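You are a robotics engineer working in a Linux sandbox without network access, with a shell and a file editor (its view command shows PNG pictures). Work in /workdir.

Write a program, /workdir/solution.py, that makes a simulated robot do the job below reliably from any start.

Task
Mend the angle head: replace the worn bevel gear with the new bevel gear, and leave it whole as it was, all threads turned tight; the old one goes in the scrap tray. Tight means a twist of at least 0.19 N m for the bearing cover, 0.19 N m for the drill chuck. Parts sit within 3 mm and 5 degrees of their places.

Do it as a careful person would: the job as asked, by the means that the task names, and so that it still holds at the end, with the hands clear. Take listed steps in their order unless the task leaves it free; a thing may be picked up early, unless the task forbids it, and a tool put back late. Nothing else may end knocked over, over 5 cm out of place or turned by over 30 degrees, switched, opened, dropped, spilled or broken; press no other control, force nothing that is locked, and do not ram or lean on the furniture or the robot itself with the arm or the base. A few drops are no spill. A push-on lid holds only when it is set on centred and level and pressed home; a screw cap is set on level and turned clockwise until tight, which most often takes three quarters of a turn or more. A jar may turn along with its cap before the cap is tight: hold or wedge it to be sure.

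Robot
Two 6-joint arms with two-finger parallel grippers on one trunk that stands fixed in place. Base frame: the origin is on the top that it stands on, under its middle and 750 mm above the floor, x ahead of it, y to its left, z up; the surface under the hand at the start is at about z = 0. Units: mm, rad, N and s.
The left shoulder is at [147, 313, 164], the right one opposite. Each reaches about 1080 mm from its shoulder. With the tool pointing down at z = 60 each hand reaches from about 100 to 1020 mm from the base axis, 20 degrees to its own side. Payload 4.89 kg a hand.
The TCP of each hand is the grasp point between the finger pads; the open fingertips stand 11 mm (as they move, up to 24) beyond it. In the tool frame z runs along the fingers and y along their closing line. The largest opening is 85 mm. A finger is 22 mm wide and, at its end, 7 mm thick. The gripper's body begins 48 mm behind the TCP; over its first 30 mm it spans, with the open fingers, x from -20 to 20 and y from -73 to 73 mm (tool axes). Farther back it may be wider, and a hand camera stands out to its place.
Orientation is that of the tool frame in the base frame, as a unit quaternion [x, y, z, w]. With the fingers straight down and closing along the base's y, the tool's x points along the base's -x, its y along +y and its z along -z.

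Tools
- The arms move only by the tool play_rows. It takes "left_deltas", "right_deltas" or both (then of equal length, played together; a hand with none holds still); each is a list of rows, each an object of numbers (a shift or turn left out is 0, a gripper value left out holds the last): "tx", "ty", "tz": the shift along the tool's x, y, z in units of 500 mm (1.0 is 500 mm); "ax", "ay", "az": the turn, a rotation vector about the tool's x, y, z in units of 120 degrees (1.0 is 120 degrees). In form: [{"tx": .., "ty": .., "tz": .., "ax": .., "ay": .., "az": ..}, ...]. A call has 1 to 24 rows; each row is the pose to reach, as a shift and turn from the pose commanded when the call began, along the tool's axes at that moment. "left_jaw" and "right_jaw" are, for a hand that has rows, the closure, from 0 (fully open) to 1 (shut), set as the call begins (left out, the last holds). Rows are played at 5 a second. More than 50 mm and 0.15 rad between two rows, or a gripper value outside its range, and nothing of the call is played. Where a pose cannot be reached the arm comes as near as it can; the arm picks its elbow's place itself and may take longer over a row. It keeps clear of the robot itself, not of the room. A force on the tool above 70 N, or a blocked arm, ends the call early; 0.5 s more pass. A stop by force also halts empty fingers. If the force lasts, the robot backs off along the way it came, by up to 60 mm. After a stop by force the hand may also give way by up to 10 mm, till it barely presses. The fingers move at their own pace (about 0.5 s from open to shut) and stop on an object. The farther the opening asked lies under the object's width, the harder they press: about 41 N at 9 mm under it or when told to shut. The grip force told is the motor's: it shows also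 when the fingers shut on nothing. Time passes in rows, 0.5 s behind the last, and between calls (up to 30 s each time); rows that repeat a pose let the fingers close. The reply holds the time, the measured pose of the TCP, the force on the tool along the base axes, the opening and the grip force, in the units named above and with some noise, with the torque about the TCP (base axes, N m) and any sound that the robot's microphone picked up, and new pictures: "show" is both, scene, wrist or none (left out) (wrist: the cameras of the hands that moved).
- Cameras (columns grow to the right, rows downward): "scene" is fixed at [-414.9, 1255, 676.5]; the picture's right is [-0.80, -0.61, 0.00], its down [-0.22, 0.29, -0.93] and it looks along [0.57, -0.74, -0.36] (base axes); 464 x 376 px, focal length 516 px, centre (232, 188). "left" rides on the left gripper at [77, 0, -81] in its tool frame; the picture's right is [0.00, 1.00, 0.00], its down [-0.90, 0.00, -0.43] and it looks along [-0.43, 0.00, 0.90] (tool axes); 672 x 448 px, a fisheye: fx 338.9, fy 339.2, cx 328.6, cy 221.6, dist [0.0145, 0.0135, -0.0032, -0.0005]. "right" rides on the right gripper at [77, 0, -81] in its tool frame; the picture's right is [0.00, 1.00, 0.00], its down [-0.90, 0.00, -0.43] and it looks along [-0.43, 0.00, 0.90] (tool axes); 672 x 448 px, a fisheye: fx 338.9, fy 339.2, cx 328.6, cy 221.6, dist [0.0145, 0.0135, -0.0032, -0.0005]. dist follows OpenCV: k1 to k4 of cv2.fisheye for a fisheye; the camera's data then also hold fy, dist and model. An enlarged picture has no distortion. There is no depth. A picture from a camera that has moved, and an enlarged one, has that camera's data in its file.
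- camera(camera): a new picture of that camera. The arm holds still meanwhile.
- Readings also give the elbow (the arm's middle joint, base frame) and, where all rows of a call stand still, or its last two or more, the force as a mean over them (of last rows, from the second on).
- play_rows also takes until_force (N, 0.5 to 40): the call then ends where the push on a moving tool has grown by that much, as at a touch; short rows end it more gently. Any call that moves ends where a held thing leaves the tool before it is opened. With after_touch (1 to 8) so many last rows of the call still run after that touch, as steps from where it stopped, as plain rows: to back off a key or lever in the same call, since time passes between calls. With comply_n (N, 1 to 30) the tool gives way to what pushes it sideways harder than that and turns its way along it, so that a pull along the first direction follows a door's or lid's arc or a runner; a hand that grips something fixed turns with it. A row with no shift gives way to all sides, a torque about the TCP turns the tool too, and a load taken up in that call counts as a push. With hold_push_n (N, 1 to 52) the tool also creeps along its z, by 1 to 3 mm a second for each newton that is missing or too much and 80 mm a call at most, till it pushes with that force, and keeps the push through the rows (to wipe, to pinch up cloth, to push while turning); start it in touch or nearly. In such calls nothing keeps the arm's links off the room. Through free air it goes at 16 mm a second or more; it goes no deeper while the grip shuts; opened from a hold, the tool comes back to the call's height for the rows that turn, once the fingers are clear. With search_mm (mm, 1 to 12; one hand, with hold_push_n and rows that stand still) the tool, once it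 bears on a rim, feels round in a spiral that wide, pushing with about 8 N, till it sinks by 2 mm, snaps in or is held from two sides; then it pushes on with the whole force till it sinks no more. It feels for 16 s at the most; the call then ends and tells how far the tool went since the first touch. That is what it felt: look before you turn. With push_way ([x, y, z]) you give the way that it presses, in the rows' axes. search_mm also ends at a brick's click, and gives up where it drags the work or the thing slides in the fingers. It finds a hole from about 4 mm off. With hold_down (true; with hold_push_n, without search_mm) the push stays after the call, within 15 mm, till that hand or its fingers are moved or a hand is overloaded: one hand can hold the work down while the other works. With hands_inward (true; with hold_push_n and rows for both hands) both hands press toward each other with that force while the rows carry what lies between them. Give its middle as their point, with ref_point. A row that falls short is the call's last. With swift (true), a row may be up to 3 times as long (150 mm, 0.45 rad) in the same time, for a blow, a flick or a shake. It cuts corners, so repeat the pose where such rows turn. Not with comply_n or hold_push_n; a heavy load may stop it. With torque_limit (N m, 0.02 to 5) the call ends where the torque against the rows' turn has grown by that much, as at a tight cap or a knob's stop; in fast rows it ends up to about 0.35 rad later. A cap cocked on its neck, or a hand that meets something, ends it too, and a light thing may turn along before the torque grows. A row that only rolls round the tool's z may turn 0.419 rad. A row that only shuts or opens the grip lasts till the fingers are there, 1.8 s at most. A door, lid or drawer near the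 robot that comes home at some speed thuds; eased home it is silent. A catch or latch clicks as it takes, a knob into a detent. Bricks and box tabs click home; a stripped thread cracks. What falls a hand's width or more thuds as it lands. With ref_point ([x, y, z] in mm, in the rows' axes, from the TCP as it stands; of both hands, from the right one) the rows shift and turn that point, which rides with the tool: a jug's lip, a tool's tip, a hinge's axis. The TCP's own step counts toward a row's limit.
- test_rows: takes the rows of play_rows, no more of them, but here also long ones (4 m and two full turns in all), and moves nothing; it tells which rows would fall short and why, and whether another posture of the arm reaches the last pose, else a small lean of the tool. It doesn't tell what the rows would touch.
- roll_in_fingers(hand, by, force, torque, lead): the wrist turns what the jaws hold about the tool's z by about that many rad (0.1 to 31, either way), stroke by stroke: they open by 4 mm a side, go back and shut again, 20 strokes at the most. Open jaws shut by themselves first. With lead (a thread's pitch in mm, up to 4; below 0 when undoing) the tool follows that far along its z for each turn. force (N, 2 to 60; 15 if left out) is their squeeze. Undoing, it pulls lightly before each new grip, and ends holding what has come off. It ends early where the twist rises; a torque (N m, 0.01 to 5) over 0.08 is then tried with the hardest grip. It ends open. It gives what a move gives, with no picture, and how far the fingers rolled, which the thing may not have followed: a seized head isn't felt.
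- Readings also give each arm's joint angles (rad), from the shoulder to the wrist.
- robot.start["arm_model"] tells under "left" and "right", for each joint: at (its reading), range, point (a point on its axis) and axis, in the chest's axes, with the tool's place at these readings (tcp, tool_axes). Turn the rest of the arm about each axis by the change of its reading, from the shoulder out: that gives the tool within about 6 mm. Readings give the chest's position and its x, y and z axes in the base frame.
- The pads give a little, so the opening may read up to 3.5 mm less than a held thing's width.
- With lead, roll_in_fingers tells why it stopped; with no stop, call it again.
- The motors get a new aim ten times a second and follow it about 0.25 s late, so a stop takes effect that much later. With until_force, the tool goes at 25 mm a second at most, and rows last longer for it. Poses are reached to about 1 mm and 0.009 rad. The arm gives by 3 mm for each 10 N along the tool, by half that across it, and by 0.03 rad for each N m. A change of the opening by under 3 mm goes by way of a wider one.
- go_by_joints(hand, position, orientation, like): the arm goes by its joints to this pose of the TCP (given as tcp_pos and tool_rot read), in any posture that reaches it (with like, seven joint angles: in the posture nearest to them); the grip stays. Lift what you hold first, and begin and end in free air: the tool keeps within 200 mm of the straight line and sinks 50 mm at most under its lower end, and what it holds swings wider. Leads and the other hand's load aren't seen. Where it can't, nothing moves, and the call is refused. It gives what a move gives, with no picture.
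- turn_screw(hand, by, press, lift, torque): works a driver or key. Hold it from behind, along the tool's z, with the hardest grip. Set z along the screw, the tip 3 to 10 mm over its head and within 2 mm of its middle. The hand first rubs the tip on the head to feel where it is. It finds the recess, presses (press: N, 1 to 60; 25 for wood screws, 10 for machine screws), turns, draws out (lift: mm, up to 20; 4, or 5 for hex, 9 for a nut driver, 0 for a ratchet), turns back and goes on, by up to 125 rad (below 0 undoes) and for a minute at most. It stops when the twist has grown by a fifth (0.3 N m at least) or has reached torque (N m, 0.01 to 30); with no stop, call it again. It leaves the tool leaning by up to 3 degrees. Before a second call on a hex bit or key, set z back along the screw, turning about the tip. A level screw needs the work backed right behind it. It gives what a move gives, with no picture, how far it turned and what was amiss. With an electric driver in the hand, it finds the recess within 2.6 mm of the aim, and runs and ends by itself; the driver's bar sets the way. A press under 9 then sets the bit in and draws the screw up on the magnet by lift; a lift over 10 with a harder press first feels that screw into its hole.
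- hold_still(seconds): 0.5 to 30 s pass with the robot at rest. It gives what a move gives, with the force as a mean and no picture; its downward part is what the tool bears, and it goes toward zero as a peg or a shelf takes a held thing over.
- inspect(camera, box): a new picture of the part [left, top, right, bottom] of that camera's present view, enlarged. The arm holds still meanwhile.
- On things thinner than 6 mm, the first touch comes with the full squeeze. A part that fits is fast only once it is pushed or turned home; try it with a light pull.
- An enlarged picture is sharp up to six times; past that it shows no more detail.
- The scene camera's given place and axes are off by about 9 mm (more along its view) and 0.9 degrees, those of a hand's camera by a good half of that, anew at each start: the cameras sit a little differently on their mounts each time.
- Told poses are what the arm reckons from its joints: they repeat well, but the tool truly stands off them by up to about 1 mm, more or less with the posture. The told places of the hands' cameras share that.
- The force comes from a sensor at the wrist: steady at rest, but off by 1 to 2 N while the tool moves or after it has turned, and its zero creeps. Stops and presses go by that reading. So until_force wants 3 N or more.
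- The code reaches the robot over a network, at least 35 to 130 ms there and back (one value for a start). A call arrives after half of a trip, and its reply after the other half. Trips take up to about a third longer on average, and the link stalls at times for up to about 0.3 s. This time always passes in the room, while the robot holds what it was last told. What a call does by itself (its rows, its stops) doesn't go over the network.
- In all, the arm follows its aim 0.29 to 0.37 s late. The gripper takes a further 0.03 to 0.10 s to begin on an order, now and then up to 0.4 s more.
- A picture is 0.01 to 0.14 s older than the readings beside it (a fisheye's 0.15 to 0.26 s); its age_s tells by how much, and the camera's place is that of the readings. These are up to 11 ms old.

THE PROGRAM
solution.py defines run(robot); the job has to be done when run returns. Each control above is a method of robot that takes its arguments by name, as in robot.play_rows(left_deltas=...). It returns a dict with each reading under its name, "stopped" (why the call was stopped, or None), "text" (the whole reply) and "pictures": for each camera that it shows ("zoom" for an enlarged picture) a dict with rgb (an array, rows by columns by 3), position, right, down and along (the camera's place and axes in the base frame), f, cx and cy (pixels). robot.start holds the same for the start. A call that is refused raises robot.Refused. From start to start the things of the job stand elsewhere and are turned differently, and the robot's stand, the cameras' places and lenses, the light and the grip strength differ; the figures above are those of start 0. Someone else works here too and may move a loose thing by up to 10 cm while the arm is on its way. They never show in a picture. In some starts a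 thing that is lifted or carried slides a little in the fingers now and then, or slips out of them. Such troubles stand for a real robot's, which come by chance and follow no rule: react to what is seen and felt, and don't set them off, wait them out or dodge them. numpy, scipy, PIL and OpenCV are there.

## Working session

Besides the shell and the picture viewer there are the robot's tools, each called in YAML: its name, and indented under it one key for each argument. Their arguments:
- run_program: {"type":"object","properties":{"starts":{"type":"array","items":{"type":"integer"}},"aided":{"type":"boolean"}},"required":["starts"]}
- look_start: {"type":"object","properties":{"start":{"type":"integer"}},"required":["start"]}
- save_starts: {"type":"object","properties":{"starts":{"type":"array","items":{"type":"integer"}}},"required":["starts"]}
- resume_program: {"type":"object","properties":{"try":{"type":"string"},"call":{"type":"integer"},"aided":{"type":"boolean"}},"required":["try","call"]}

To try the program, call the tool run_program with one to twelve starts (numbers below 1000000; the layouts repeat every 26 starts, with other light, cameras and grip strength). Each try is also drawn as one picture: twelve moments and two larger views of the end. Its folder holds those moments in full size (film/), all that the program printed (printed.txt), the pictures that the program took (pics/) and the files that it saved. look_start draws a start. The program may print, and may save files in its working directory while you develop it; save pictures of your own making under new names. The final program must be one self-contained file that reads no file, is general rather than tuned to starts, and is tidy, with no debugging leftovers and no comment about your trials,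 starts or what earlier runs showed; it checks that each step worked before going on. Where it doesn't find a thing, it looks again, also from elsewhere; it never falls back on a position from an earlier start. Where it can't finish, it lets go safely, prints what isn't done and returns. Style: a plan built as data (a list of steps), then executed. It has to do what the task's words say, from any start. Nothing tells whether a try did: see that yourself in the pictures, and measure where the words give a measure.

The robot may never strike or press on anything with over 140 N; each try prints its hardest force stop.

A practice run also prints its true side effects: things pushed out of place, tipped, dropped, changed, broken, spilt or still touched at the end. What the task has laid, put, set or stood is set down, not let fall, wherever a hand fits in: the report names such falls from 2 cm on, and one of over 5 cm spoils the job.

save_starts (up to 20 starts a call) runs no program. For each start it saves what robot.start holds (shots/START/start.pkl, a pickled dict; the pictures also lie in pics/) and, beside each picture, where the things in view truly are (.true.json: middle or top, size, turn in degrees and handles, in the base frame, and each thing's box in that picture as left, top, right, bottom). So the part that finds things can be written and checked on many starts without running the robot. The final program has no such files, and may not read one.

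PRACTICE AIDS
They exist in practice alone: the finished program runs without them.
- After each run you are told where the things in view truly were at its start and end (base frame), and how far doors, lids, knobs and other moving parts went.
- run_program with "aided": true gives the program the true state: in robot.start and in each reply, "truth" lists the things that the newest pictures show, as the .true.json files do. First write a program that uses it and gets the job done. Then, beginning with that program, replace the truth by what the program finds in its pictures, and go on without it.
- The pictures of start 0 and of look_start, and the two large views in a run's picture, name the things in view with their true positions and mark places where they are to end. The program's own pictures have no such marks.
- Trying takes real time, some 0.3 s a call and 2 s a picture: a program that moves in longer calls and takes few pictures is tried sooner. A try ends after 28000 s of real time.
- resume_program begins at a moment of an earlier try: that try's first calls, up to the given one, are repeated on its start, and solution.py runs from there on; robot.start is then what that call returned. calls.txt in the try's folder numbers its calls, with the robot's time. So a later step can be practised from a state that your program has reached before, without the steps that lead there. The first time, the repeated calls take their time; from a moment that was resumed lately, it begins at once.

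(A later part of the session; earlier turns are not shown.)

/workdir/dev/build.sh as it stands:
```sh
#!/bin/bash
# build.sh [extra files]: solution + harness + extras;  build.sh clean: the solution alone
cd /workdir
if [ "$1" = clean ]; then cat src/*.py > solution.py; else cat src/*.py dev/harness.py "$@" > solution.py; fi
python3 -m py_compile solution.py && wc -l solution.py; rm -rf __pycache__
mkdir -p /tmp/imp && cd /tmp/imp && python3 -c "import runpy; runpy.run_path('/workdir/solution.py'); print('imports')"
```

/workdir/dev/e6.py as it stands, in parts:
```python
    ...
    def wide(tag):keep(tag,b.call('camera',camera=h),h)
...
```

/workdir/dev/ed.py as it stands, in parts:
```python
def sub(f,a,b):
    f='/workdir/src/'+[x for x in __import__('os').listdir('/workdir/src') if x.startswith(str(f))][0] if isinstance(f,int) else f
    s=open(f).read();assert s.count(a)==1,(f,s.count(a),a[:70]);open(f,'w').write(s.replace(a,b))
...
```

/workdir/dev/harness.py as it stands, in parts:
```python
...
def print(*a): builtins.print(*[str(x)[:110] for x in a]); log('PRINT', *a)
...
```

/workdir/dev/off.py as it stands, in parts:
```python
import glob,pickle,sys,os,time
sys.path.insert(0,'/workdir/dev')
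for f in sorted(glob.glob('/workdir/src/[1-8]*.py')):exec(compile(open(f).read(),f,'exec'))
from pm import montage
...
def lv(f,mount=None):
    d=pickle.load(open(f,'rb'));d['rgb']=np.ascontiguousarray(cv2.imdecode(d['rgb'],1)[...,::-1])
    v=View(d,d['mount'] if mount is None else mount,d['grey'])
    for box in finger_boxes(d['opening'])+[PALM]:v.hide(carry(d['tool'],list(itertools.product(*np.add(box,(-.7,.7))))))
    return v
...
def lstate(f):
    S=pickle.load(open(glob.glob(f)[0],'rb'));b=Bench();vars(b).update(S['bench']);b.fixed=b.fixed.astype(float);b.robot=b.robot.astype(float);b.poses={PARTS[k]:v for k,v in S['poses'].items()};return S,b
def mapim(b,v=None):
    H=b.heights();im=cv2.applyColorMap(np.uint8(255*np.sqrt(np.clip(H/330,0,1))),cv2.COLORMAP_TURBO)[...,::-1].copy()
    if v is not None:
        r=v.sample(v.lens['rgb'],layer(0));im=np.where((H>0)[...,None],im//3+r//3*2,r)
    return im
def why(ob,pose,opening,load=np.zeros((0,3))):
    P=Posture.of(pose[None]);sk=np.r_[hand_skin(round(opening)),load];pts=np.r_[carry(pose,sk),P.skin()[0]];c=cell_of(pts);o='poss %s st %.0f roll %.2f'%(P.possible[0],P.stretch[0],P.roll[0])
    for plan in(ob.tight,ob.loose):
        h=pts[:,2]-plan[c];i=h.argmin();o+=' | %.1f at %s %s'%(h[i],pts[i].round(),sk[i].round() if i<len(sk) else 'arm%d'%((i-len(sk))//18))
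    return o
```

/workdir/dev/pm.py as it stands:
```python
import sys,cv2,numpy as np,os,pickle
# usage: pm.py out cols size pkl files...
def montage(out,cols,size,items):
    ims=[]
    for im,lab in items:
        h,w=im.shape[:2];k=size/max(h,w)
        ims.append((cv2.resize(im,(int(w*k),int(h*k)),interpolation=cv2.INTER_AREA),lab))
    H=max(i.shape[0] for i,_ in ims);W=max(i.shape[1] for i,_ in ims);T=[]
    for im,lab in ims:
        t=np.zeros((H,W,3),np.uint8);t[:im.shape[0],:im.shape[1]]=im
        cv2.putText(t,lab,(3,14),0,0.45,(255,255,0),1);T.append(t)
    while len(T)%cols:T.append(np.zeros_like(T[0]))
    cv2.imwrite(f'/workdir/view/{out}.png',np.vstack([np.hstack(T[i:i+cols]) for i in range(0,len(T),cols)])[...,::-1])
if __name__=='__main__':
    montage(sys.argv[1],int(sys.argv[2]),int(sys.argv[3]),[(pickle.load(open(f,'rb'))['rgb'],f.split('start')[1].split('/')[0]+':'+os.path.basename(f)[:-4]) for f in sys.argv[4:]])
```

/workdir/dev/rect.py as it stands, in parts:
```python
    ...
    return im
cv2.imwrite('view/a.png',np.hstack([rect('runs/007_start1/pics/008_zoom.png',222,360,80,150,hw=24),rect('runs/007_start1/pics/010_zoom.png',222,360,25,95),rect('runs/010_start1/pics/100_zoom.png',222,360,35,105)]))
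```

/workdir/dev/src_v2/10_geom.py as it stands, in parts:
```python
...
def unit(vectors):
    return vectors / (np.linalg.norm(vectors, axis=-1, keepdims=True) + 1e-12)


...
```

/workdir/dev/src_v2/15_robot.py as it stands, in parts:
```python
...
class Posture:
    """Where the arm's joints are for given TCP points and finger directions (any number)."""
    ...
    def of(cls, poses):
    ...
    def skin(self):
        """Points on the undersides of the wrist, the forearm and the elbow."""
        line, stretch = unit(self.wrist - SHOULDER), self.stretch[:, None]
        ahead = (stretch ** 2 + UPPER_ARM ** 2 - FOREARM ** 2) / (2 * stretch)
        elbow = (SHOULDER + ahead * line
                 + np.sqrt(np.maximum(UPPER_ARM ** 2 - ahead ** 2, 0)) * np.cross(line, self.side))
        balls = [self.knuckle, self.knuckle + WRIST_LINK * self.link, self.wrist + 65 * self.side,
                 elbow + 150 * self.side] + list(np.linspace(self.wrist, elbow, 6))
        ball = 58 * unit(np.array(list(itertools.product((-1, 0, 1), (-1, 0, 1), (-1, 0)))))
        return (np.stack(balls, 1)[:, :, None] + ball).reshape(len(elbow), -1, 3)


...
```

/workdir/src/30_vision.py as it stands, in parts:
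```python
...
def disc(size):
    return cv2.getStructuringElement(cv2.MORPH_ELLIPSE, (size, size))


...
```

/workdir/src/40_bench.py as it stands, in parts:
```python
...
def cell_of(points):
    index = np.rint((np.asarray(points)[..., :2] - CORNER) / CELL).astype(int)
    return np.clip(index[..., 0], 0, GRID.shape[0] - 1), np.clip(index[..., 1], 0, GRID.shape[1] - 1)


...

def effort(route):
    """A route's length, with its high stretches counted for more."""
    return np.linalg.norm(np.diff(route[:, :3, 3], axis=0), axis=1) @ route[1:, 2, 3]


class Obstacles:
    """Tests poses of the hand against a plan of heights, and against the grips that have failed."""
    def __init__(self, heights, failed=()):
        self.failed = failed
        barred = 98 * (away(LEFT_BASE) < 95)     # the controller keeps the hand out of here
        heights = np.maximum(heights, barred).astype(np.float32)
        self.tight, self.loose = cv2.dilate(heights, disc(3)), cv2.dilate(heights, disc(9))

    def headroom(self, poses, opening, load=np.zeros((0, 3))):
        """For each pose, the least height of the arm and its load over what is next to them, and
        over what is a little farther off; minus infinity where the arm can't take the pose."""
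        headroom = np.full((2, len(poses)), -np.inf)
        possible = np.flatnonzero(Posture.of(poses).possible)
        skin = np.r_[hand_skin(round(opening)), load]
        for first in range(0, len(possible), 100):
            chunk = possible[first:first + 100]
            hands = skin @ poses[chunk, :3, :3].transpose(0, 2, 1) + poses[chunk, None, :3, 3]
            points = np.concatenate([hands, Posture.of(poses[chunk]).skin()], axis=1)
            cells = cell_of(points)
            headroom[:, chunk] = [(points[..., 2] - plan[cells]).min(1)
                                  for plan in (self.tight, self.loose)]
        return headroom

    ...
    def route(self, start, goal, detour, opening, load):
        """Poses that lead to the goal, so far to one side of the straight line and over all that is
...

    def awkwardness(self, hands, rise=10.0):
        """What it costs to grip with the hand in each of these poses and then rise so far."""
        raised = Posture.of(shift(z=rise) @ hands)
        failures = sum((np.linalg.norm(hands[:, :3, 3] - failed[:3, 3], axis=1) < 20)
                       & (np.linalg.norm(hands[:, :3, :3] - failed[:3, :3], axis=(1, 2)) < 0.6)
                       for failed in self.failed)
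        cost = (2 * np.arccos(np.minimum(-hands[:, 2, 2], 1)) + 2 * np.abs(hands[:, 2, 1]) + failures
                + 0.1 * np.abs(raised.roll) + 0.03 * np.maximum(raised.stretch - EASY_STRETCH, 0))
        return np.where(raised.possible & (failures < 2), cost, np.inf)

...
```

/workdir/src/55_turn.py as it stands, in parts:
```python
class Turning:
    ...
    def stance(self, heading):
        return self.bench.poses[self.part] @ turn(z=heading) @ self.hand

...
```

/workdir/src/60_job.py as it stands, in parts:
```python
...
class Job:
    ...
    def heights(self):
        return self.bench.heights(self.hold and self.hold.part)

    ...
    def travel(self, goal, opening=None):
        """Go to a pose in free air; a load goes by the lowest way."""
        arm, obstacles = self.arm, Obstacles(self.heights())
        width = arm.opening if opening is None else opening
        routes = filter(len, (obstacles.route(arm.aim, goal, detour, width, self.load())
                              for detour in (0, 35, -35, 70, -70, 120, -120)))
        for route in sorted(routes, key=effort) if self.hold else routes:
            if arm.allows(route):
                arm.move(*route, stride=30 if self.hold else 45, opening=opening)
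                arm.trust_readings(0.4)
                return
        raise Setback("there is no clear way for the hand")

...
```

View /workdir/runs/033_start371/film.png

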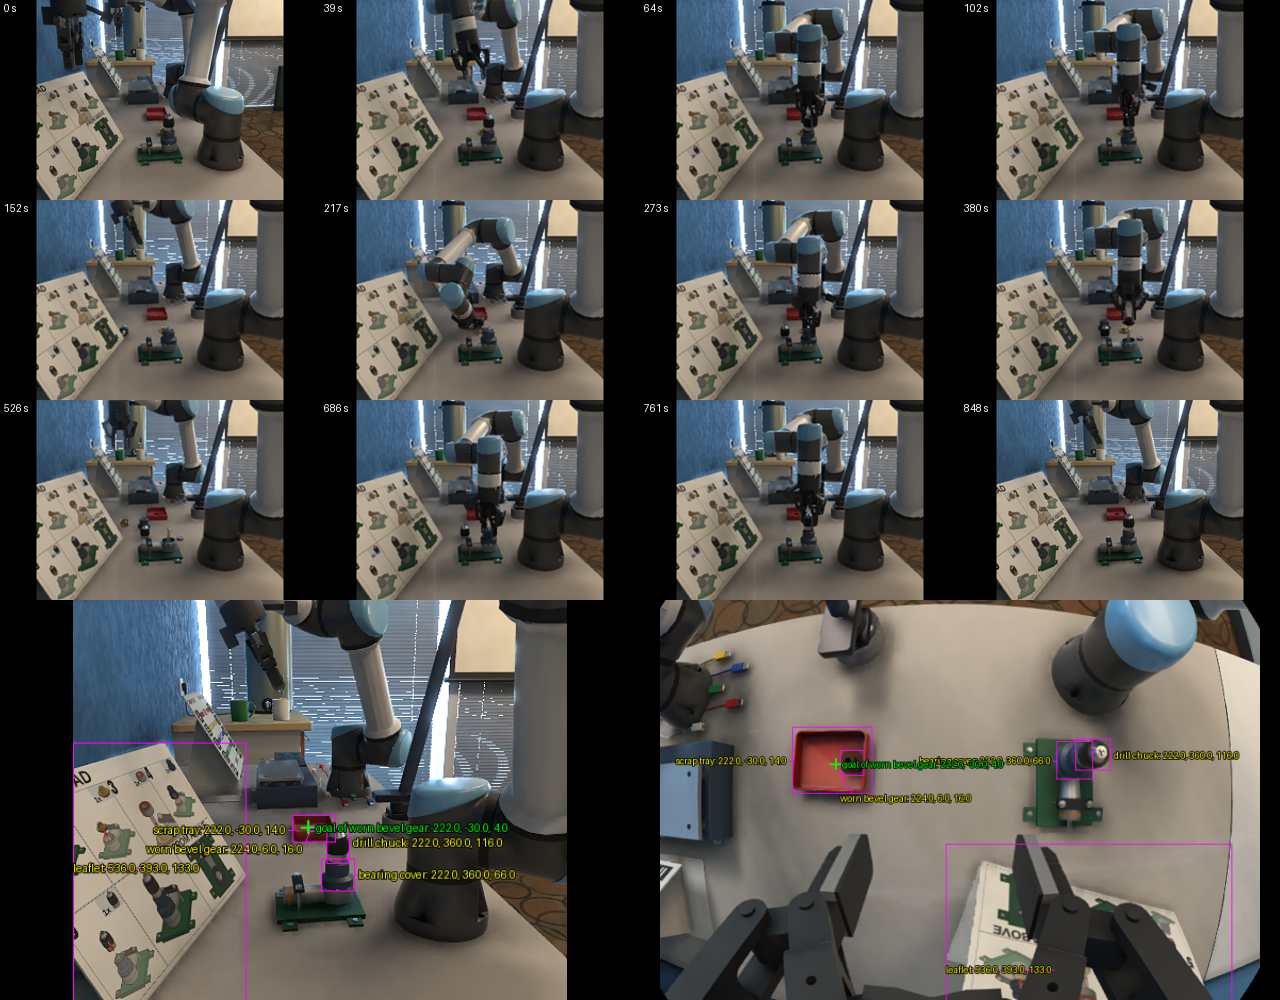

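```bash
cd /workdir && cat > /tmp/l.py <<'E'
import sys; sys.path.insert(0,'/workdir/dev')
from off import *
ims=[]
for s,p,hd,tl in [('033_start364',(193.7,273.1,69.4),1.56,1.11),('033_start364',(184.3,256.7,73.4),1.61,1.13),('033_start369',(243.9,277.7,34.6),1.6,1.07),('033_start371',(197.3,121.4,36.5),-1.58,1.18)]:
    fs=sorted(glob.glob('runs/%s/state*'%s))
    k={'364':'10','369':'04','371':'08'}[s[-3:]]
    S,b=lstate('runs/%s/state%s*'%(s,k))
    T=stance(p,hd,tl);P=Posture.of(T[None])
    print(s,why(Obstacles(b.heights()),T,40))
    balls=P.skin()[0].reshape(10,18,3)[:,9]
    print(balls.round().tolist(), {k.name:v[:3,3].round().tolist() for k,v in b.poses.items()})
    im=mapim(b,lv('runs/%s/v002.pkl'%s,S['mount']))
    im=cv2.resize(im,None,fx=2,fy=2)
    for c in balls:
        i,j=cell_of(c);cv2.circle(im,(int(2*j),int(2*i)),int(58/1.5),(255,255,0),1);cv2.putText(im,'%d'%c[2],(int(2*j),int(2*i)),0,.5,(255,255,255))
    ims.append(im)
cv2.imwrite('view/a.png',np.vstack([np.hstack(ims[:2]),np.hstack(ims[2:])])[...,::-1])
E
python3 /tmp/l.py; for f in runs/020_start320 runs/020_start321 runs/021_start324 runs/025_start335; do echo == $f; grep  "leant" $f/moves.txt | grep -v NOTE| cut -c1-330 | head -4; done
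```

```text
033_start364 poss False st 870 roll 3.01 | -10.2 at [132. 356.  88.] [ 20. -63. -82.] | -148.5 at [132. 363.  92.] [ 20. -63. -90.]
[[196.0, 490.0, 177.0], [183.0, 446.0, 266.0], [248.0, 426.0, 266.0], [46.0, 52.0, 217.0], [310.0, 407.0, 266.0], [286.0, 328.0, 256.0], [262.0, 248.0, 246.0], [238.0, 168.0, 236.0], [214.0, 88.0, 227.0], [189.0, 8.0, 217.0]] {'worn bevel gear': [221.0, 56.0, 4.0], 'ball bearing': [221.0, 460.0, 68.0], 'bearing cover': [132.0, 252.0, 1.0], 'drill chuck': [291.0, 276.0, 1.0], 'new bevel gear': [221.0, 460.0, 47.0]}
033_start364 poss False st 855 roll 3.00 | -142.3 at [139. 396.  98.] [  38.  -40. -138.] | -149.0 at [139. 381.  91.] [  38.  -40. -122.]
[[176.0, 475.0, 177.0], [164.0, 433.0, 266.0], [229.0, 414.0, 266.0], [36.0, 44.0, 217.0], [292.0, 396.0, 266.0], [269.0, 318.0, 256.0], [247.0, 239.0, 247.0], [225.0, 160.0, 237.0], [202.0, 82.0, 227.0], [180.0, 3.0, 217.0]] {'worn bevel gear': [221.0, 56.0, 4.0], 'ball bearing': [221.0, 460.0, 68.0], 'bearing cover': [132.0, 252.0, 1.0], 'drill chuck': [291.0, 276.0, 1.0], 'new bevel gear': [221.0, 460.0, 47.0]}
033_start369 poss False st 870 roll 2.96 | -134.8 at [218. 380.  -4.] [ 83. -23. -72.] | -148.0 at [218. 387. -17.] [ 98. -23. -72.]
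[[238.0, 490.0, 151.0], [221.0, 442.0, 237.0], [285.0, 420.0, 237.0], [67.0, 53.0, 202.0], [347.0, 398.0, 237.0], [319.0, 319.0, 230.0], [291.0, 240.0, 223.0], [264.0, 161.0, 216.0], [236.0, 83.0, 209.0], [208.0, 4.0, 202.0]] {'worn bevel gear': [222.0, 360.0, 46.0], 'ball bearing': [222.0, 360.0, 69.0], 'bearing cover': [222.0, 360.0, 45.0], 'drill chuck': [222.0, 360.0, 89.0], 'new bevel gear': [261.0, 154.0, -0.0]}
033_start371 poss True st 294 roll -0.37 | -133.7 at [ 252. -274.    1.] arm4 | -150.6 at [ 252. -233.  -16.] arm4
[[195.0, -102.0, 129.0], [159.0, -138.0, 42.0], [207.0, -186.0, 42.0], [193.0, -81.0, 429.0], [252.0, -233.0, 42.0], [261.0, -224.0, 120.0], [270.0, -215.0, 197.0], [279.0, -206.0, 274.0], [289.0, -197.0, 352.0], [298.0, -188.0, 429.0]] {'worn bevel gear': [224.0, 6.0, 4.0], 'ball bearing': [159.0, 254.0, 0.0], 'bearing cover': [291.0, 130.0, 1.0], 'drill chuck': [294.0, 218.0, 0.0], 'new bevel gear': [213.0, 177.0, -0.0]}
== runs/020_start320
441.2 c296 13 [209.8 121.6  68.4] hd-1.48 tl0.87 F [-0.8, -0.1, -1.1] T [0.11, -0.06, -0.09] w 39.3 0.0 stopped in row 8 (right hand): the arm was blocked (forearm on something outside); the com the right forearm leant on something, up to 71 N hardest press of base, trunk or arm so far: 69 N
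442.3 c297 1 [209.9 121.6  68.4] hd-1.48 tl0.87 F [-0.3, -0.4, -0.6] T [0.1, -0.03, -0.04] w 48.1 0.1  the right forearm leant on something, up to 16 N hardest press of base, trunk or arm so far: 69 N
443.4 c298 2 [209.8 121.5  93.1] hd-1.48 tl0.87 F [-0.9, 0.2, -1.0] T [0.09, -0.08, -0.11] w 48.1 0.0  the right forearm leant on something, up to 7 N hardest press of base, trunk or arm so far: 69 N
460.8 c310 12 [207.7 126.5  56.4] hd-1.74 tl0.78 F [-0.4, 0.3, 0.4] T [-0.06, -0.04, -0.06] w 39.3 0.1 stopped in row 10 (right hand): the arm was blocked (forearm on something outside); the co the right forearm leant on something, up to 64 N hardest press of base, trunk or arm so far: 69 N
== runs/020_start321
357.6 c222 13 [142.9 139.2  47.5] hd-1.57 tl0.70 F [0.3, -0.3, -1.4] T [0.12, 0.04, 0.01] w 29.5 40.1 stopped in row 6 (right hand): the arm was blocked (forearm on something outside); the com the right forearm leant on something, up to 77 N hardest press of base, trunk or arm so far: 76 N
364.5 c228 13 [143.9 117.   47.6] hd-1.56 tl0.71 F [-0.1, -0.4, -1.2] T [0.09, -0.01, -0.03] w 29.5 40.9 stopped in row 7 (right hand): the arm was blocked (forearm on something outside); the com the right forearm leant on something, up to 73 N hardest press of base, trunk or arm so far: 76 N
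== runs/021_start324
181.3 c116 13 [260.5 327.3  31. ] hd1.83 tl1.09 F [-0.1, 0.3, -0.1] T [-0.03, -0.01, -0.02] w 36.5 39.6 stopped in row 10 (right hand): the force on the tool changed by as much as was asked; the the right forearm leant on something, up to 6 N
== runs/025_start335
417.0 c283 2 [258.3 630.3  64.1] hd1.71 tl1.09 F [0.0, -0.2, -1.7] T [0.08, 0.01, -0.02] w 21.3 31.0  the right forearm leant on something, up to 24 N
420.0 c285 11 [232.5 453.6 156.2] hd2.62 tl0.87 F [0.2, -3.6, 2.7] T [0.12, -0.29, -0.32] w 21.3 30.6  the right forearm leant on something, up to 27 N
```

View /workdir/view/a.png

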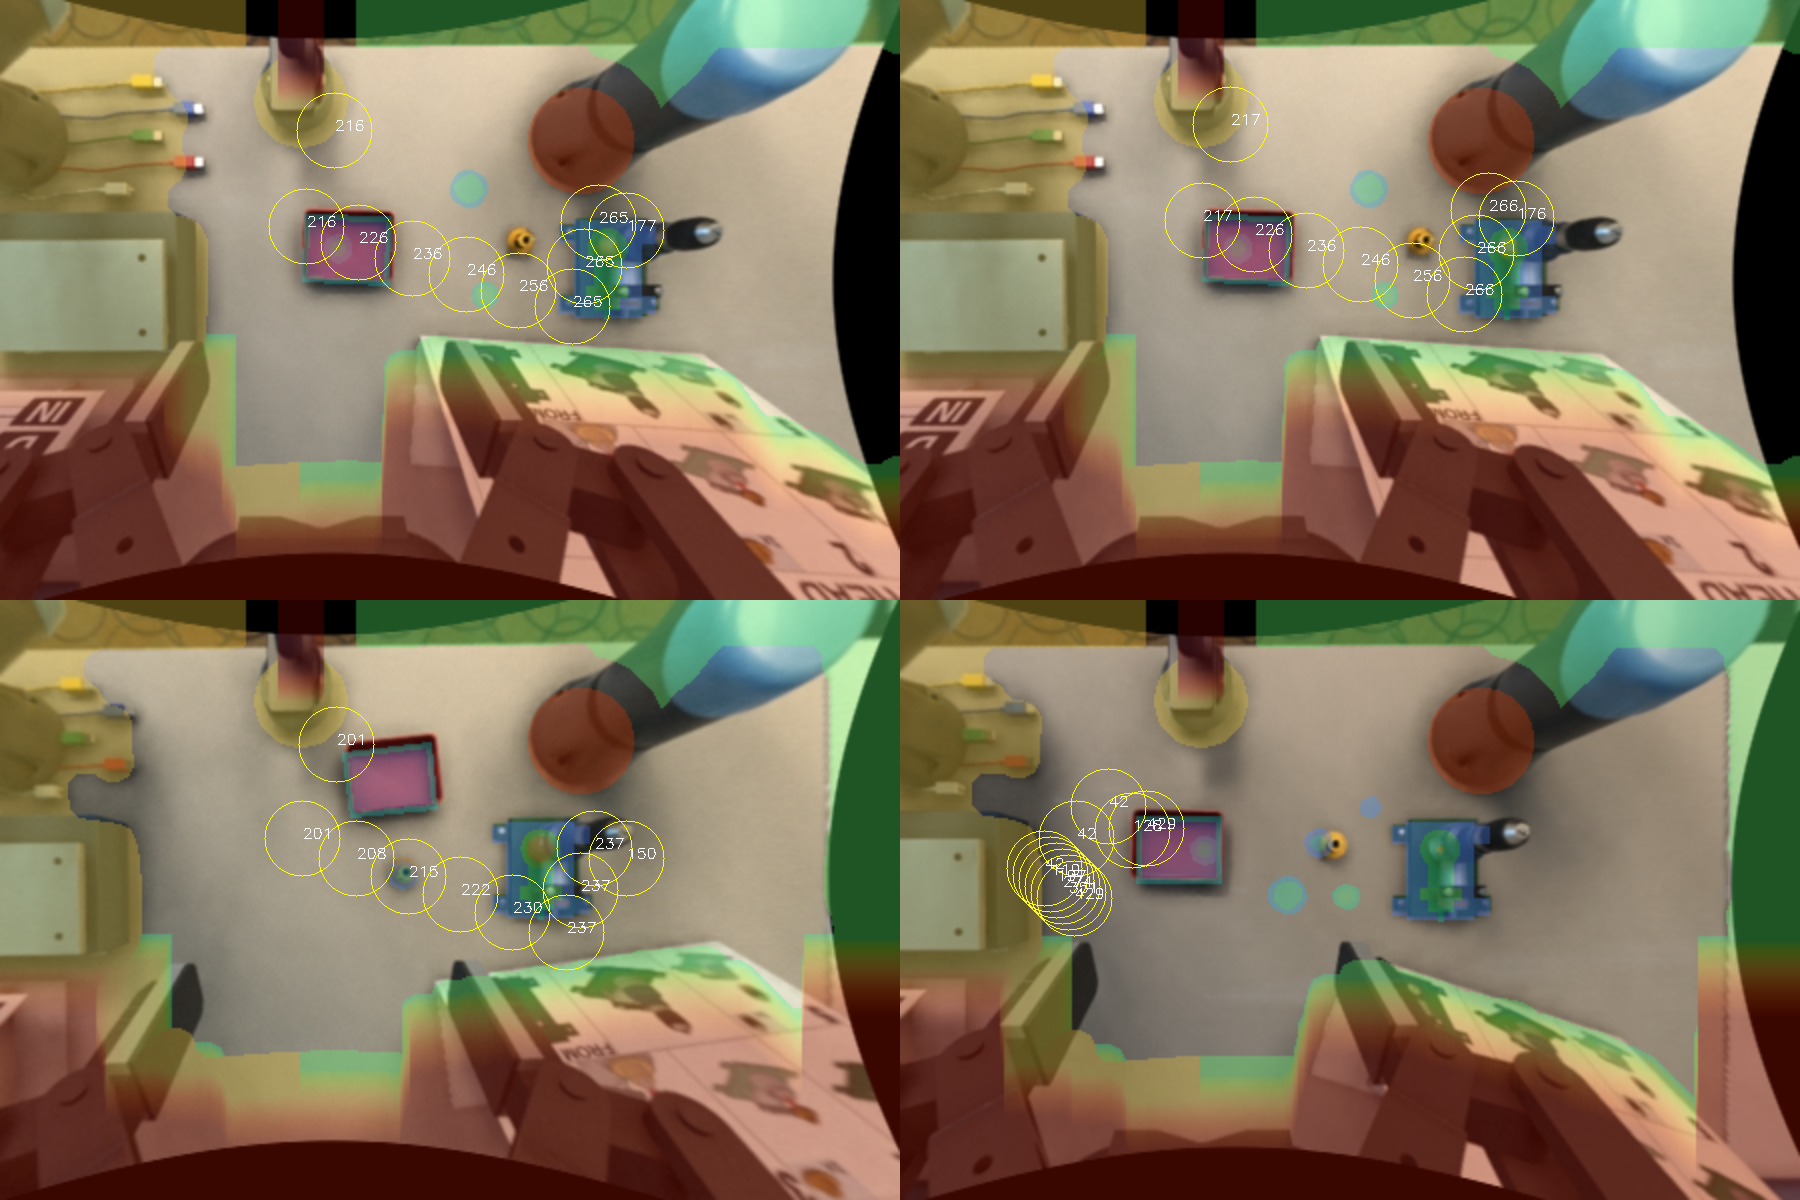

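```bash
cd /workdir && sed -i 's/stance(p,hd,tl)/stance(p,hd,-tl)/' /tmp/l.py && python3 /tmp/l.py
```

```text
033_start364 poss True st 432 roll 2.89 | 18.6 at [142. 247.  61.] [-19. -51. -20.] | 3.3 at [166.  14.  32.] arm1
[[191.0, 56.0, 177.0], [166.0, 14.0, 90.0], [224.0, -21.0, 90.0], [87.0, -83.0, 462.0], [280.0, -55.0, 90.0], [267.0, -76.0, 165.0], [254.0, -97.0, 239.0], [241.0, -118.0, 314.0], [229.0, -140.0, 388.0], [216.0, -161.0, 462.0]] {'worn bevel gear': [221.0, 56.0, 4.0], 'ball bearing': [221.0, 460.0, 68.0], 'bearing cover': [132.0, 252.0, 1.0], 'drill chuck': [291.0, 276.0, 1.0], 'new bevel gear': [221.0, 460.0, 47.0]}
033_start364 poss True st 415 roll 2.86 | 18.2 at [150. 256.  61.] [-11. -34.   6.] | -45.1 at [ 279. -133.   90.] arm4
[[193.0, 38.0, 177.0], [166.0, -4.0, 90.0], [224.0, -40.0, 90.0], [93.0, -87.0, 466.0], [279.0, -75.0, 90.0], [267.0, -94.0, 165.0], [255.0, -112.0, 240.0], [243.0, -131.0, 316.0], [232.0, -149.0, 391.0], [220.0, -168.0, 466.0]] {'worn bevel gear': [221.0, 56.0, 4.0], 'ball bearing': [221.0, 460.0, 68.0], 'bearing cover': [132.0, 252.0, 1.0], 'drill chuck': [291.0, 276.0, 1.0], 'new bevel gear': [221.0, 460.0, 47.0]}
033_start369 poss True st 457 roll 2.78 | 6.3 at [215. 291.  14.] [-11. -28.  22.] | 6.3 at [215. 291.  14.] [-11. -28.  22.]
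[[250.0, 66.0, 151.0], [216.0, 20.0, 69.0], [271.0, -21.0, 69.0], [129.0, -71.0, 440.0], [324.0, -59.0, 69.0], [309.0, -79.0, 143.0], [295.0, -99.0, 217.0], [280.0, -119.0, 292.0], [265.0, -139.0, 366.0], [251.0, -159.0, 440.0]] {'worn bevel gear': [222.0, 360.0, 46.0], 'ball bearing': [222.0, 360.0, 69.0], 'bearing cover': [222.0, 360.0, 45.0], 'drill chuck': [222.0, 360.0, 89.0], 'new bevel gear': [261.0, 154.0, -0.0]}
033_start371 poss True st 728 roll -0.14 | 12.9 at [221. 170.  36.] [-19. -23. -45.] | 9.7 at [228. 162.  33.] [-19. -30. -36.]
[[199.0, 345.0, 129.0], [186.0, 308.0, 220.0], [249.0, 284.0, 220.0], [46.0, -24.0, 378.0], [310.0, 262.0, 220.0], [286.0, 194.0, 252.0], [261.0, 127.0, 283.0], [236.0, 60.0, 315.0], [211.0, -8.0, 346.0], [187.0, -75.0, 378.0]] {'worn bevel gear': [224.0, 6.0, 4.0], 'ball bearing': [159.0, 254.0, 0.0], 'bearing cover': [291.0, 130.0, 1.0], 'drill chuck': [294.0, 218.0, 0.0], 'new bevel gear': [213.0, 177.0, -0.0]}
```

View /workdir/view/a.png

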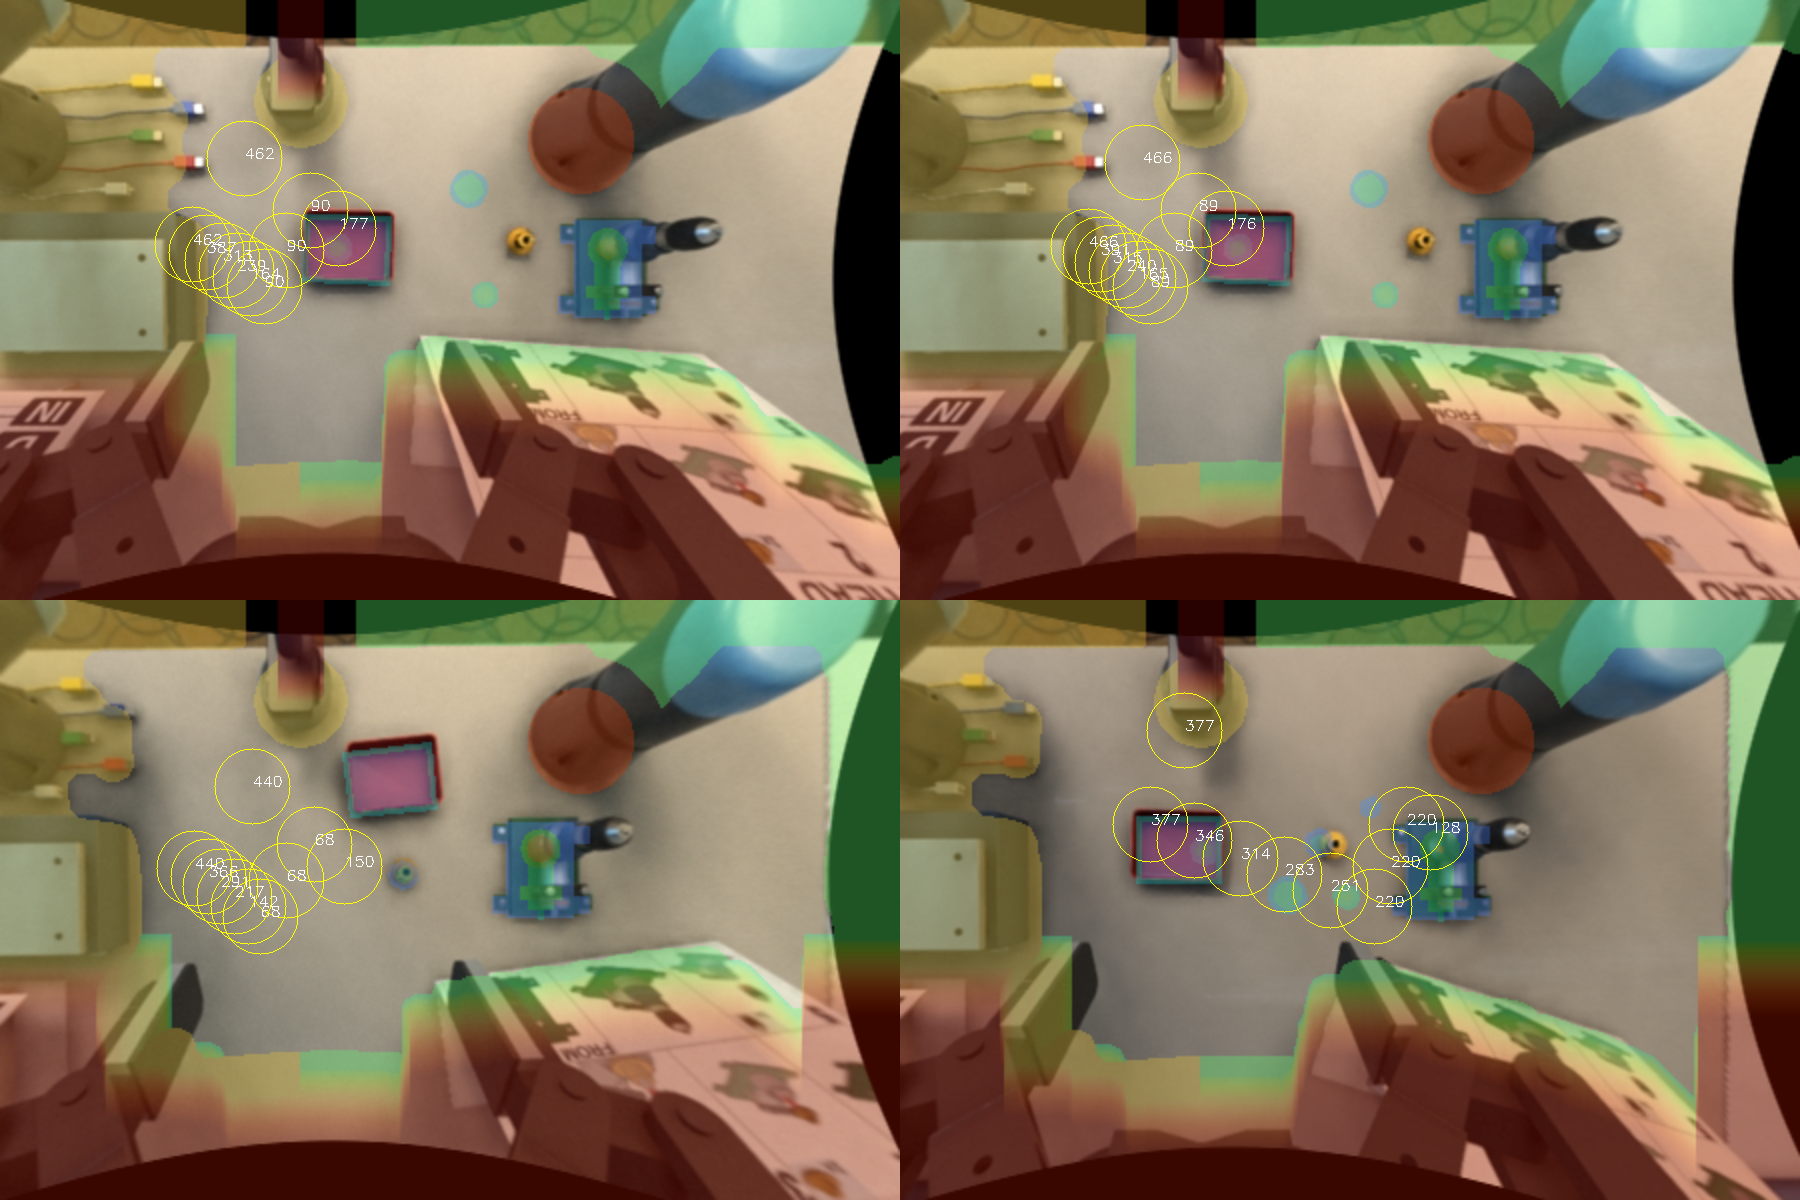

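```bash
cd /workdir && rm -rf dev/src_v3 && cp -r src dev/src_v3 && cat dev/ed.py && cat > /tmp/e.py <<'E'
import sys; sys.path.insert(0,'/workdir/dev')
from ed import *
sub(15,'''        """Points on the undersides of the wrist, the forearm and the elbow."""''','''        """Points under the wrist, the forearm and the elbow; each stands for a 50 mm disc."""''')
sub(15,'''        ball = 58 * unit(''','''        ball = (44, 44, 84) * unit(''')
sub(40,'''def effort(route):
    """A route's length, with its high stretches counted for more."""
    return np.linalg.norm(np.diff(route[:, :3, 3], axis=0), axis=1) @ route[1:, 2, 3]


''','')
sub(40,'''        self.tight, self.loose = cv2.dilate(heights, disc(3)), cv2.dilate(heights, disc(9))''','''        self.tight, self.loose, self.wide = (cv2.dilate(heights, disc(size)) for size in (3, 9, 17))''')
sub(40,'''            hands = skin @ poses[chunk, :3, :3].transpose(0, 2, 1) + poses[chunk, None, :3, 3]
            points = np.concatenate([hands, Posture.of(poses[chunk]).skin()], axis=1)
            cells = cell_of(points)
            headroom[:, chunk] = [(points[..., 2] - plan[cells]).min(1)
                                  for plan in (self.tight, self.loose)]
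''','''            hands = skin @ poses[chunk, :3, :3].transpose(0, 2, 1) + poses[chunk, None, :3, 3]
            links, cells = Posture.of(poses[chunk]).skin(), cell_of(hands)
            of_hand = [(hands[..., 2] - plan[cells]).min(1) for plan in (self.tight, self.loose)]
            headroom[:, chunk] = np.minimum(of_hand, (links[..., 2] - self.wide[cell_of(links)]).min(1))
''')
sub(40,'''    def awkwardness(self''','''    def risk(self, route):
        """A route's length, counted for more where a load would fall far or onto something."""
        points = route[:, :3, 3]
        weights = points[:, 2] + 4 * self.wide[cell_of(points)]
        return np.linalg.norm(np.diff(points, axis=0), axis=1) @ weights[1:]

    def awkwardness(self''')
sub(60,'key=effort','key=obstacles.risk')
sub(60,'a load goes by the lowest way','a load goes by the safest way')
E
python3 /tmp/e.py && dev/build.sh clean && (Q=1 python3 dev/fake.py 0 "[0]" > /tmp/f0.txt 2>&1 & timeout 560 python3 dev/thold.py 312 > /tmp/th.txt 2>&1; wait; cat /tmp/f0.txt; tail -20 /tmp/th.txt; cat dev/thold.py)
```

```text
def sub(f,a,b):
    f='/workdir/src/'+[x for x in __import__('os').listdir('/workdir/src') if x.startswith(str(f))][0] if isinstance(f,int) else f
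    s=open(f).read();assert s.count(a)==1,(f,s.count(a),a[:70]);open(f,'w').write(s.replace(a,b))
def block(f,a,z,b):
    """replace from a up to (not including) z"""
    f='/workdir/src/'+[x for x in __import__('os').listdir('/workdir/src') if x.startswith(str(f))][0] if isinstance(f,int) else f
    s=open(f).read();assert s.count(a)==1,(f,s.count(a),a[:70]);i=s.index(a);j=s.index(z,i+len(a)) if z else len(s);open(f,'w').write(s[:i]+b+s[j:])
1723 solution.py
imports
26 of 26
[(('ball bearing', 'FELL '), 45), (('ball bearing', 'NONE'), 11), (('ball bearing', 'pinch'), 22), (('bearing cover', 'FELL '), 67), (('bearing cover', 'NONE'), 2), (('bearing cover', 'pinch'), 9), (('drill chuck', 'FELL '), 57), (('drill chuck', 'NONE'), 9), (('drill chuck', 'pinch'), 12), (('worn bevel gear', 'FELL '), 48), (('worn bevel gear', 'NONE'), 4), (('worn bevel gear', 'pinch'), 26)] 26.6440372467041
"""can a fallen part be taken? thold.py n"""
import os; os.environ['OPENBLAS_NUM_THREADS']='1'
import sys; sys.path.insert(0,'/workdir/dev')
from fake import *
import multiprocessing as mp
cv2.setNumThreads(1)
def case(i):
    j=FJob(i%26,i,0);b=j.bench;order=[CHUCK,COVER,BEARING,WORN_GEAR];part=order[i//26%4];b.poses[NEW_GEAR]=j.world[NEW_GEAR]
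    for p in order[:order.index(part)]:b.poses[p]=j.world[p]=shift(*b.free_spots(p,68,1)[0])
    j.world[part]=shift(*b.axis,120)@shift(y=-j.rng.uniform(10,70));j.fall(part);b.poses[part]=squared(part,j.world[part]);return j,part
def go(i):
    j,part=case(i);b=j.bench;t=time.time()
    if os.environ.get('ALONE'):b.poses={p:T for p,T in b.poses.items() if p is part or b.on_spindle(p)}
    if j.choose_hold(part,j.standing_places(part)):return part.name,j.notes[-1][:5],time.time()-t,None,None
    else:
        H=b.heights(part);im=cv2.applyColorMap(np.uint8(255*np.sqrt(np.clip(H/330,0,1))),cv2.COLORMAP_TURBO)[...,::-1].copy();im[b.heights()>H]=255
        r,c=cell_of(b.poses[part][:3,3]);im=np.pad(im,((40,40),(40,40),(0,0)))[r:r+80,c:c+80]
        return part.name,'NONE',time.time()-t,cv2.resize(im,None,fx=3,fy=3,interpolation=0),'%d %s'%(i,j.notes[0].split(' ',2)[2][:28])
if __name__=='__main__':
    R=mp.Pool(2).map(go,range(int(sys.argv[1])));print(sorted(collections.Counter(r[:2] for r in R).items()),max(r[2] for r in R))
    montage('a',7,240,[r[3:] for r in R if r[4]][:28])
```

```bash
cd /workdir && sed -i "s#glob.glob('/workdir/src/\[1-8\]\*.py')#glob.glob(os.environ.get('SRC','/workdir/src')+'/[1-8]*.py')#" dev/off.py && export OPENBLAS_NUM_THREADS=1 && (python3 dev/fake.py 0 "[0]" > /tmp/f0.txt 2>&1 & SRC=/workdir/dev/src_v3 python3 dev/fake.py 0 "[0]" > /tmp/f1.txt 2>&1; wait; paste -d'\n' /tmp/f1.txt /tmp/f0.txt)
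```

```text
L0 s0 ok calls 124 5s  chuck stroke 3.0 tilt 0.0; cover stroke 3.0 tilt 0.0
L0 s0 ok calls 124 5s  chuck stroke 3.0 tilt 0.0; cover stroke 3.0 tilt 0.0
L1 s0 ok calls 118 6s  chuck stroke 3.4 tilt 0.0; cover stroke 3.4 tilt 0.0
L1 s0 ok calls 118 5s  chuck stroke 3.4 tilt 0.0; cover stroke 3.4 tilt 0.0
L2 s0 ok calls 122 5s  chuck stroke 3.0 tilt 0.0; cover stroke 3.0 tilt 0.0
L2 s0 ok calls 122 5s  chuck stroke 3.0 tilt 0.0; cover stroke 3.0 tilt 0.0
L3 s0 ok calls 122 5s  chuck stroke 3.0 tilt 0.0; cover stroke 3.0 tilt 0.0
L3 s0 ok calls 122 5s  chuck stroke 3.0 tilt 0.0; cover stroke 3.0 tilt 0.0
L4 s0 ok calls 123 5s  chuck stroke 3.0 tilt 0.0; cover stroke 3.0 tilt 0.0
L4 s0 ok calls 123 5s  chuck stroke 3.0 tilt 0.0; cover stroke 3.0 tilt 0.0
L5 s0 ok calls 119 5s  chuck stroke 3.3 tilt 0.0; cover stroke 3.3 tilt 0.0
L5 s0 ok calls 119 5s  chuck stroke 3.3 tilt 0.0; cover stroke 3.3 tilt 0.0
L6 s0 ok calls 122 5s  chuck stroke 3.0 tilt 0.0; cover stroke 3.0 tilt 0.0
L6 s0 ok calls 122 5s  chuck stroke 3.0 tilt 0.0; cover stroke 3.0 tilt 0.0
L7 s0 ok calls 118 5s  chuck stroke 3.3 tilt 0.0; cover stroke 3.3 tilt 0.0
L7 s0 ok calls 118 5s  chuck stroke 3.3 tilt 0.0; cover stroke 3.3 tilt 0.0
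L8 s0 ok calls 122 5s  chuck stroke 3.0 tilt 0.0; cover stroke 3.0 tilt 0.0
L8 s0 ok calls 122 5s  chuck stroke 3.0 tilt 0.0; cover stroke 3.0 tilt 0.0
L9 s0 ok calls 122 5s  chuck stroke 3.0 tilt 0.0; cover stroke 3.0 tilt 0.0
L9 s0 ok calls 122 5s  chuck stroke 3.0 tilt 0.0; cover stroke 3.0 tilt 0.0
L10 s0 ok calls 118 5s  chuck stroke 3.4 tilt 0.0; cover stroke 3.4 tilt 0.0
L10 s0 ok calls 118 5s  chuck stroke 3.4 tilt 0.0; cover stroke 3.4 tilt 0.0
L11 s0 ok calls 123 5s  chuck stroke 3.0 tilt 0.0; cover stroke 3.0 tilt 0.0
L11 s0 ok calls 123 5s  chuck stroke 3.0 tilt 0.0; cover stroke 3.0 tilt 0.0
L12 s0 ok calls 122 5s  chuck stroke 3.0 tilt 0.0; cover stroke 3.0 tilt 0.0
L12 s0 ok calls 122 5s  chuck stroke 3.0 tilt 0.0; cover stroke 3.0 tilt 0.0
L13 s0 ok calls 119 5s  chuck stroke 3.3 tilt 0.0; cover stroke 3.3 tilt 0.0
L13 s0 ok calls 119 5s  chuck stroke 3.3 tilt 0.0; cover stroke 3.3 tilt 0.0
L14 s0 ok calls 118 5s  chuck stroke 1.1 tilt 0.3; cover stroke 1.2 tilt 0.3
L14 s0 ok calls 118 5s  chuck stroke 1.1 tilt 0.3; cover stroke 0.9 tilt 0.2
L15 s0 ok calls 123 5s  chuck stroke 3.0 tilt 0.0; cover stroke 3.0 tilt 0.0
L15 s0 ok calls 123 5s  chuck stroke 3.0 tilt 0.0; cover stroke 3.0 tilt 0.0
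L16 s0 ok calls 122 5s  chuck stroke 3.0 tilt 0.0; cover stroke 3.0 tilt 0.0
L16 s0 ok calls 122 5s  chuck stroke 3.0 tilt 0.0; cover stroke 3.0 tilt 0.0
L17 s0 ok calls 124 5s  chuck stroke 3.0 tilt 0.0; cover stroke 3.0 tilt 0.0
L17 s0 ok calls 124 5s  chuck stroke 3.0 tilt 0.0; cover stroke 3.0 tilt 0.0
L18 s0 ok calls 122 5s  chuck stroke 3.0 tilt 0.0; cover stroke 3.0 tilt 0.0
L18 s0 ok calls 122 5s  chuck stroke 3.0 tilt 0.0; cover stroke 3.0 tilt 0.0
L19 s0 ok calls 118 6s  chuck stroke 3.4 tilt 0.0; cover stroke 3.4 tilt 0.0
L19 s0 ok calls 118 5s  chuck stroke 3.4 tilt 0.0; cover stroke 3.4 tilt 0.0
L20 s0 ok calls 118 6s  chuck stroke 3.3 tilt 0.0; cover stroke 3.3 tilt 0.0
L20 s0 ok calls 118 5s  chuck stroke 3.3 tilt 0.0; cover stroke 3.3 tilt 0.0
L21 s0 ok calls 120 5s  chuck stroke 3.4 tilt 0.0; cover stroke 3.4 tilt 0.0
L21 s0 ok calls 120 5s  chuck stroke 3.4 tilt 0.0; cover stroke 3.4 tilt 0.0
L22 s0 ok calls 121 6s  chuck stroke 3.4 tilt 0.0; cover stroke 3.4 tilt 0.0
L22 s0 ok calls 121 6s  chuck stroke 3.4 tilt 0.0; cover stroke 3.4 tilt 0.0
L23 s0 ok calls 123 5s  chuck stroke 3.0 tilt 0.0; cover stroke 3.0 tilt 0.0
L23 s0 ok calls 123 5s  chuck stroke 3.0 tilt 0.0; cover stroke 3.0 tilt 0.0
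L24 s0 ok calls 119 5s  chuck stroke 3.4 tilt 0.0; cover stroke 3.4 tilt 0.0
L24 s0 ok calls 119 5s  chuck stroke 3.4 tilt 0.0; cover stroke 3.4 tilt 0.0
L25 s0 ok calls 122 5s  chuck stroke 3.0 tilt 0.0; cover stroke 3.0 tilt 0.0
L25 s0 ok calls 122 5s  chuck stroke 3.0 tilt 0.0; cover stroke 3.0 tilt 0.0
26 of 26
26 of 26
```

```bash
cd /workdir && export OPENBLAS_NUM_THREADS=1 Q=1 && (timeout 570 python3 dev/fake.py 0.5 "[1,2]" > /tmp/g0.txt 2>&1 & SRC=/workdir/dev/src_v3 timeout 570 python3 dev/fake.py 0.5 "[1,2]" > /tmp/g1.txt 2>&1; wait; cat /tmp/g1.txt; echo; cat /tmp/g0.txt)
```

```text
L0 s1 ok calls 172 20s {'HIT drill chuck': 2} FELL ball bearing [327. -41.] ln1.6 hd0.1 fl0; there is no clear way for the hand; FELL new bevel gear [162. 351.] ln0.0 hd-1.4 fl0
L15 s1 FAIL put the drill chuck on the spindle calls 116 13s  FELL drill chuck [158. 443.] ln0.0 hd-0.8 fl0; FELL worn bevel gear [ 74. 290.] ln3.1 hd2.0 fl4; the fingers can't get at the part x8
L2 s2 FAIL take the ball bearing off and stand it aside calls 70 9s  FELL ball bearing [152. 443.] ln1.6 hd-1.6 fl0; the fingers can't get at the part x7
L14 s2 FAIL put the drill chuck on the spindle calls 144 17s  FELL drill chuck [262. 579.] ln0.0 hd2.5 fl0; FELL worn bevel gear [257. 458.] ln2.2 hd0.5 fl10; pinch x2; drag [ 0. 30.]; the fingers had no room to take the drill chuck; the fingers can't get at the part x7

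L0 s1 ok calls 187 35s {'HIT drill chuck': 2} FELL ball bearing [327. -41.] ln1.6 hd0.1 fl0; there is no clear way for the hand; FELL new bevel gear [ 84. 224.] ln2.2 hd2.0 fl0
L15 s1 FAIL put the drill chuck on the spindle calls 157 38s  FELL drill chuck [158. 443.] ln0.0 hd-0.8 fl0; FELL bearing cover [233. 365.] ln3.1 hd1.3 fl0; the fingers can't get at the part x8
L2 s2 FAIL take the ball bearing off and stand it aside calls 70 9s  FELL ball bearing [152. 443.] ln1.6 hd-1.6 fl0; the fingers can't get at the part x7
```

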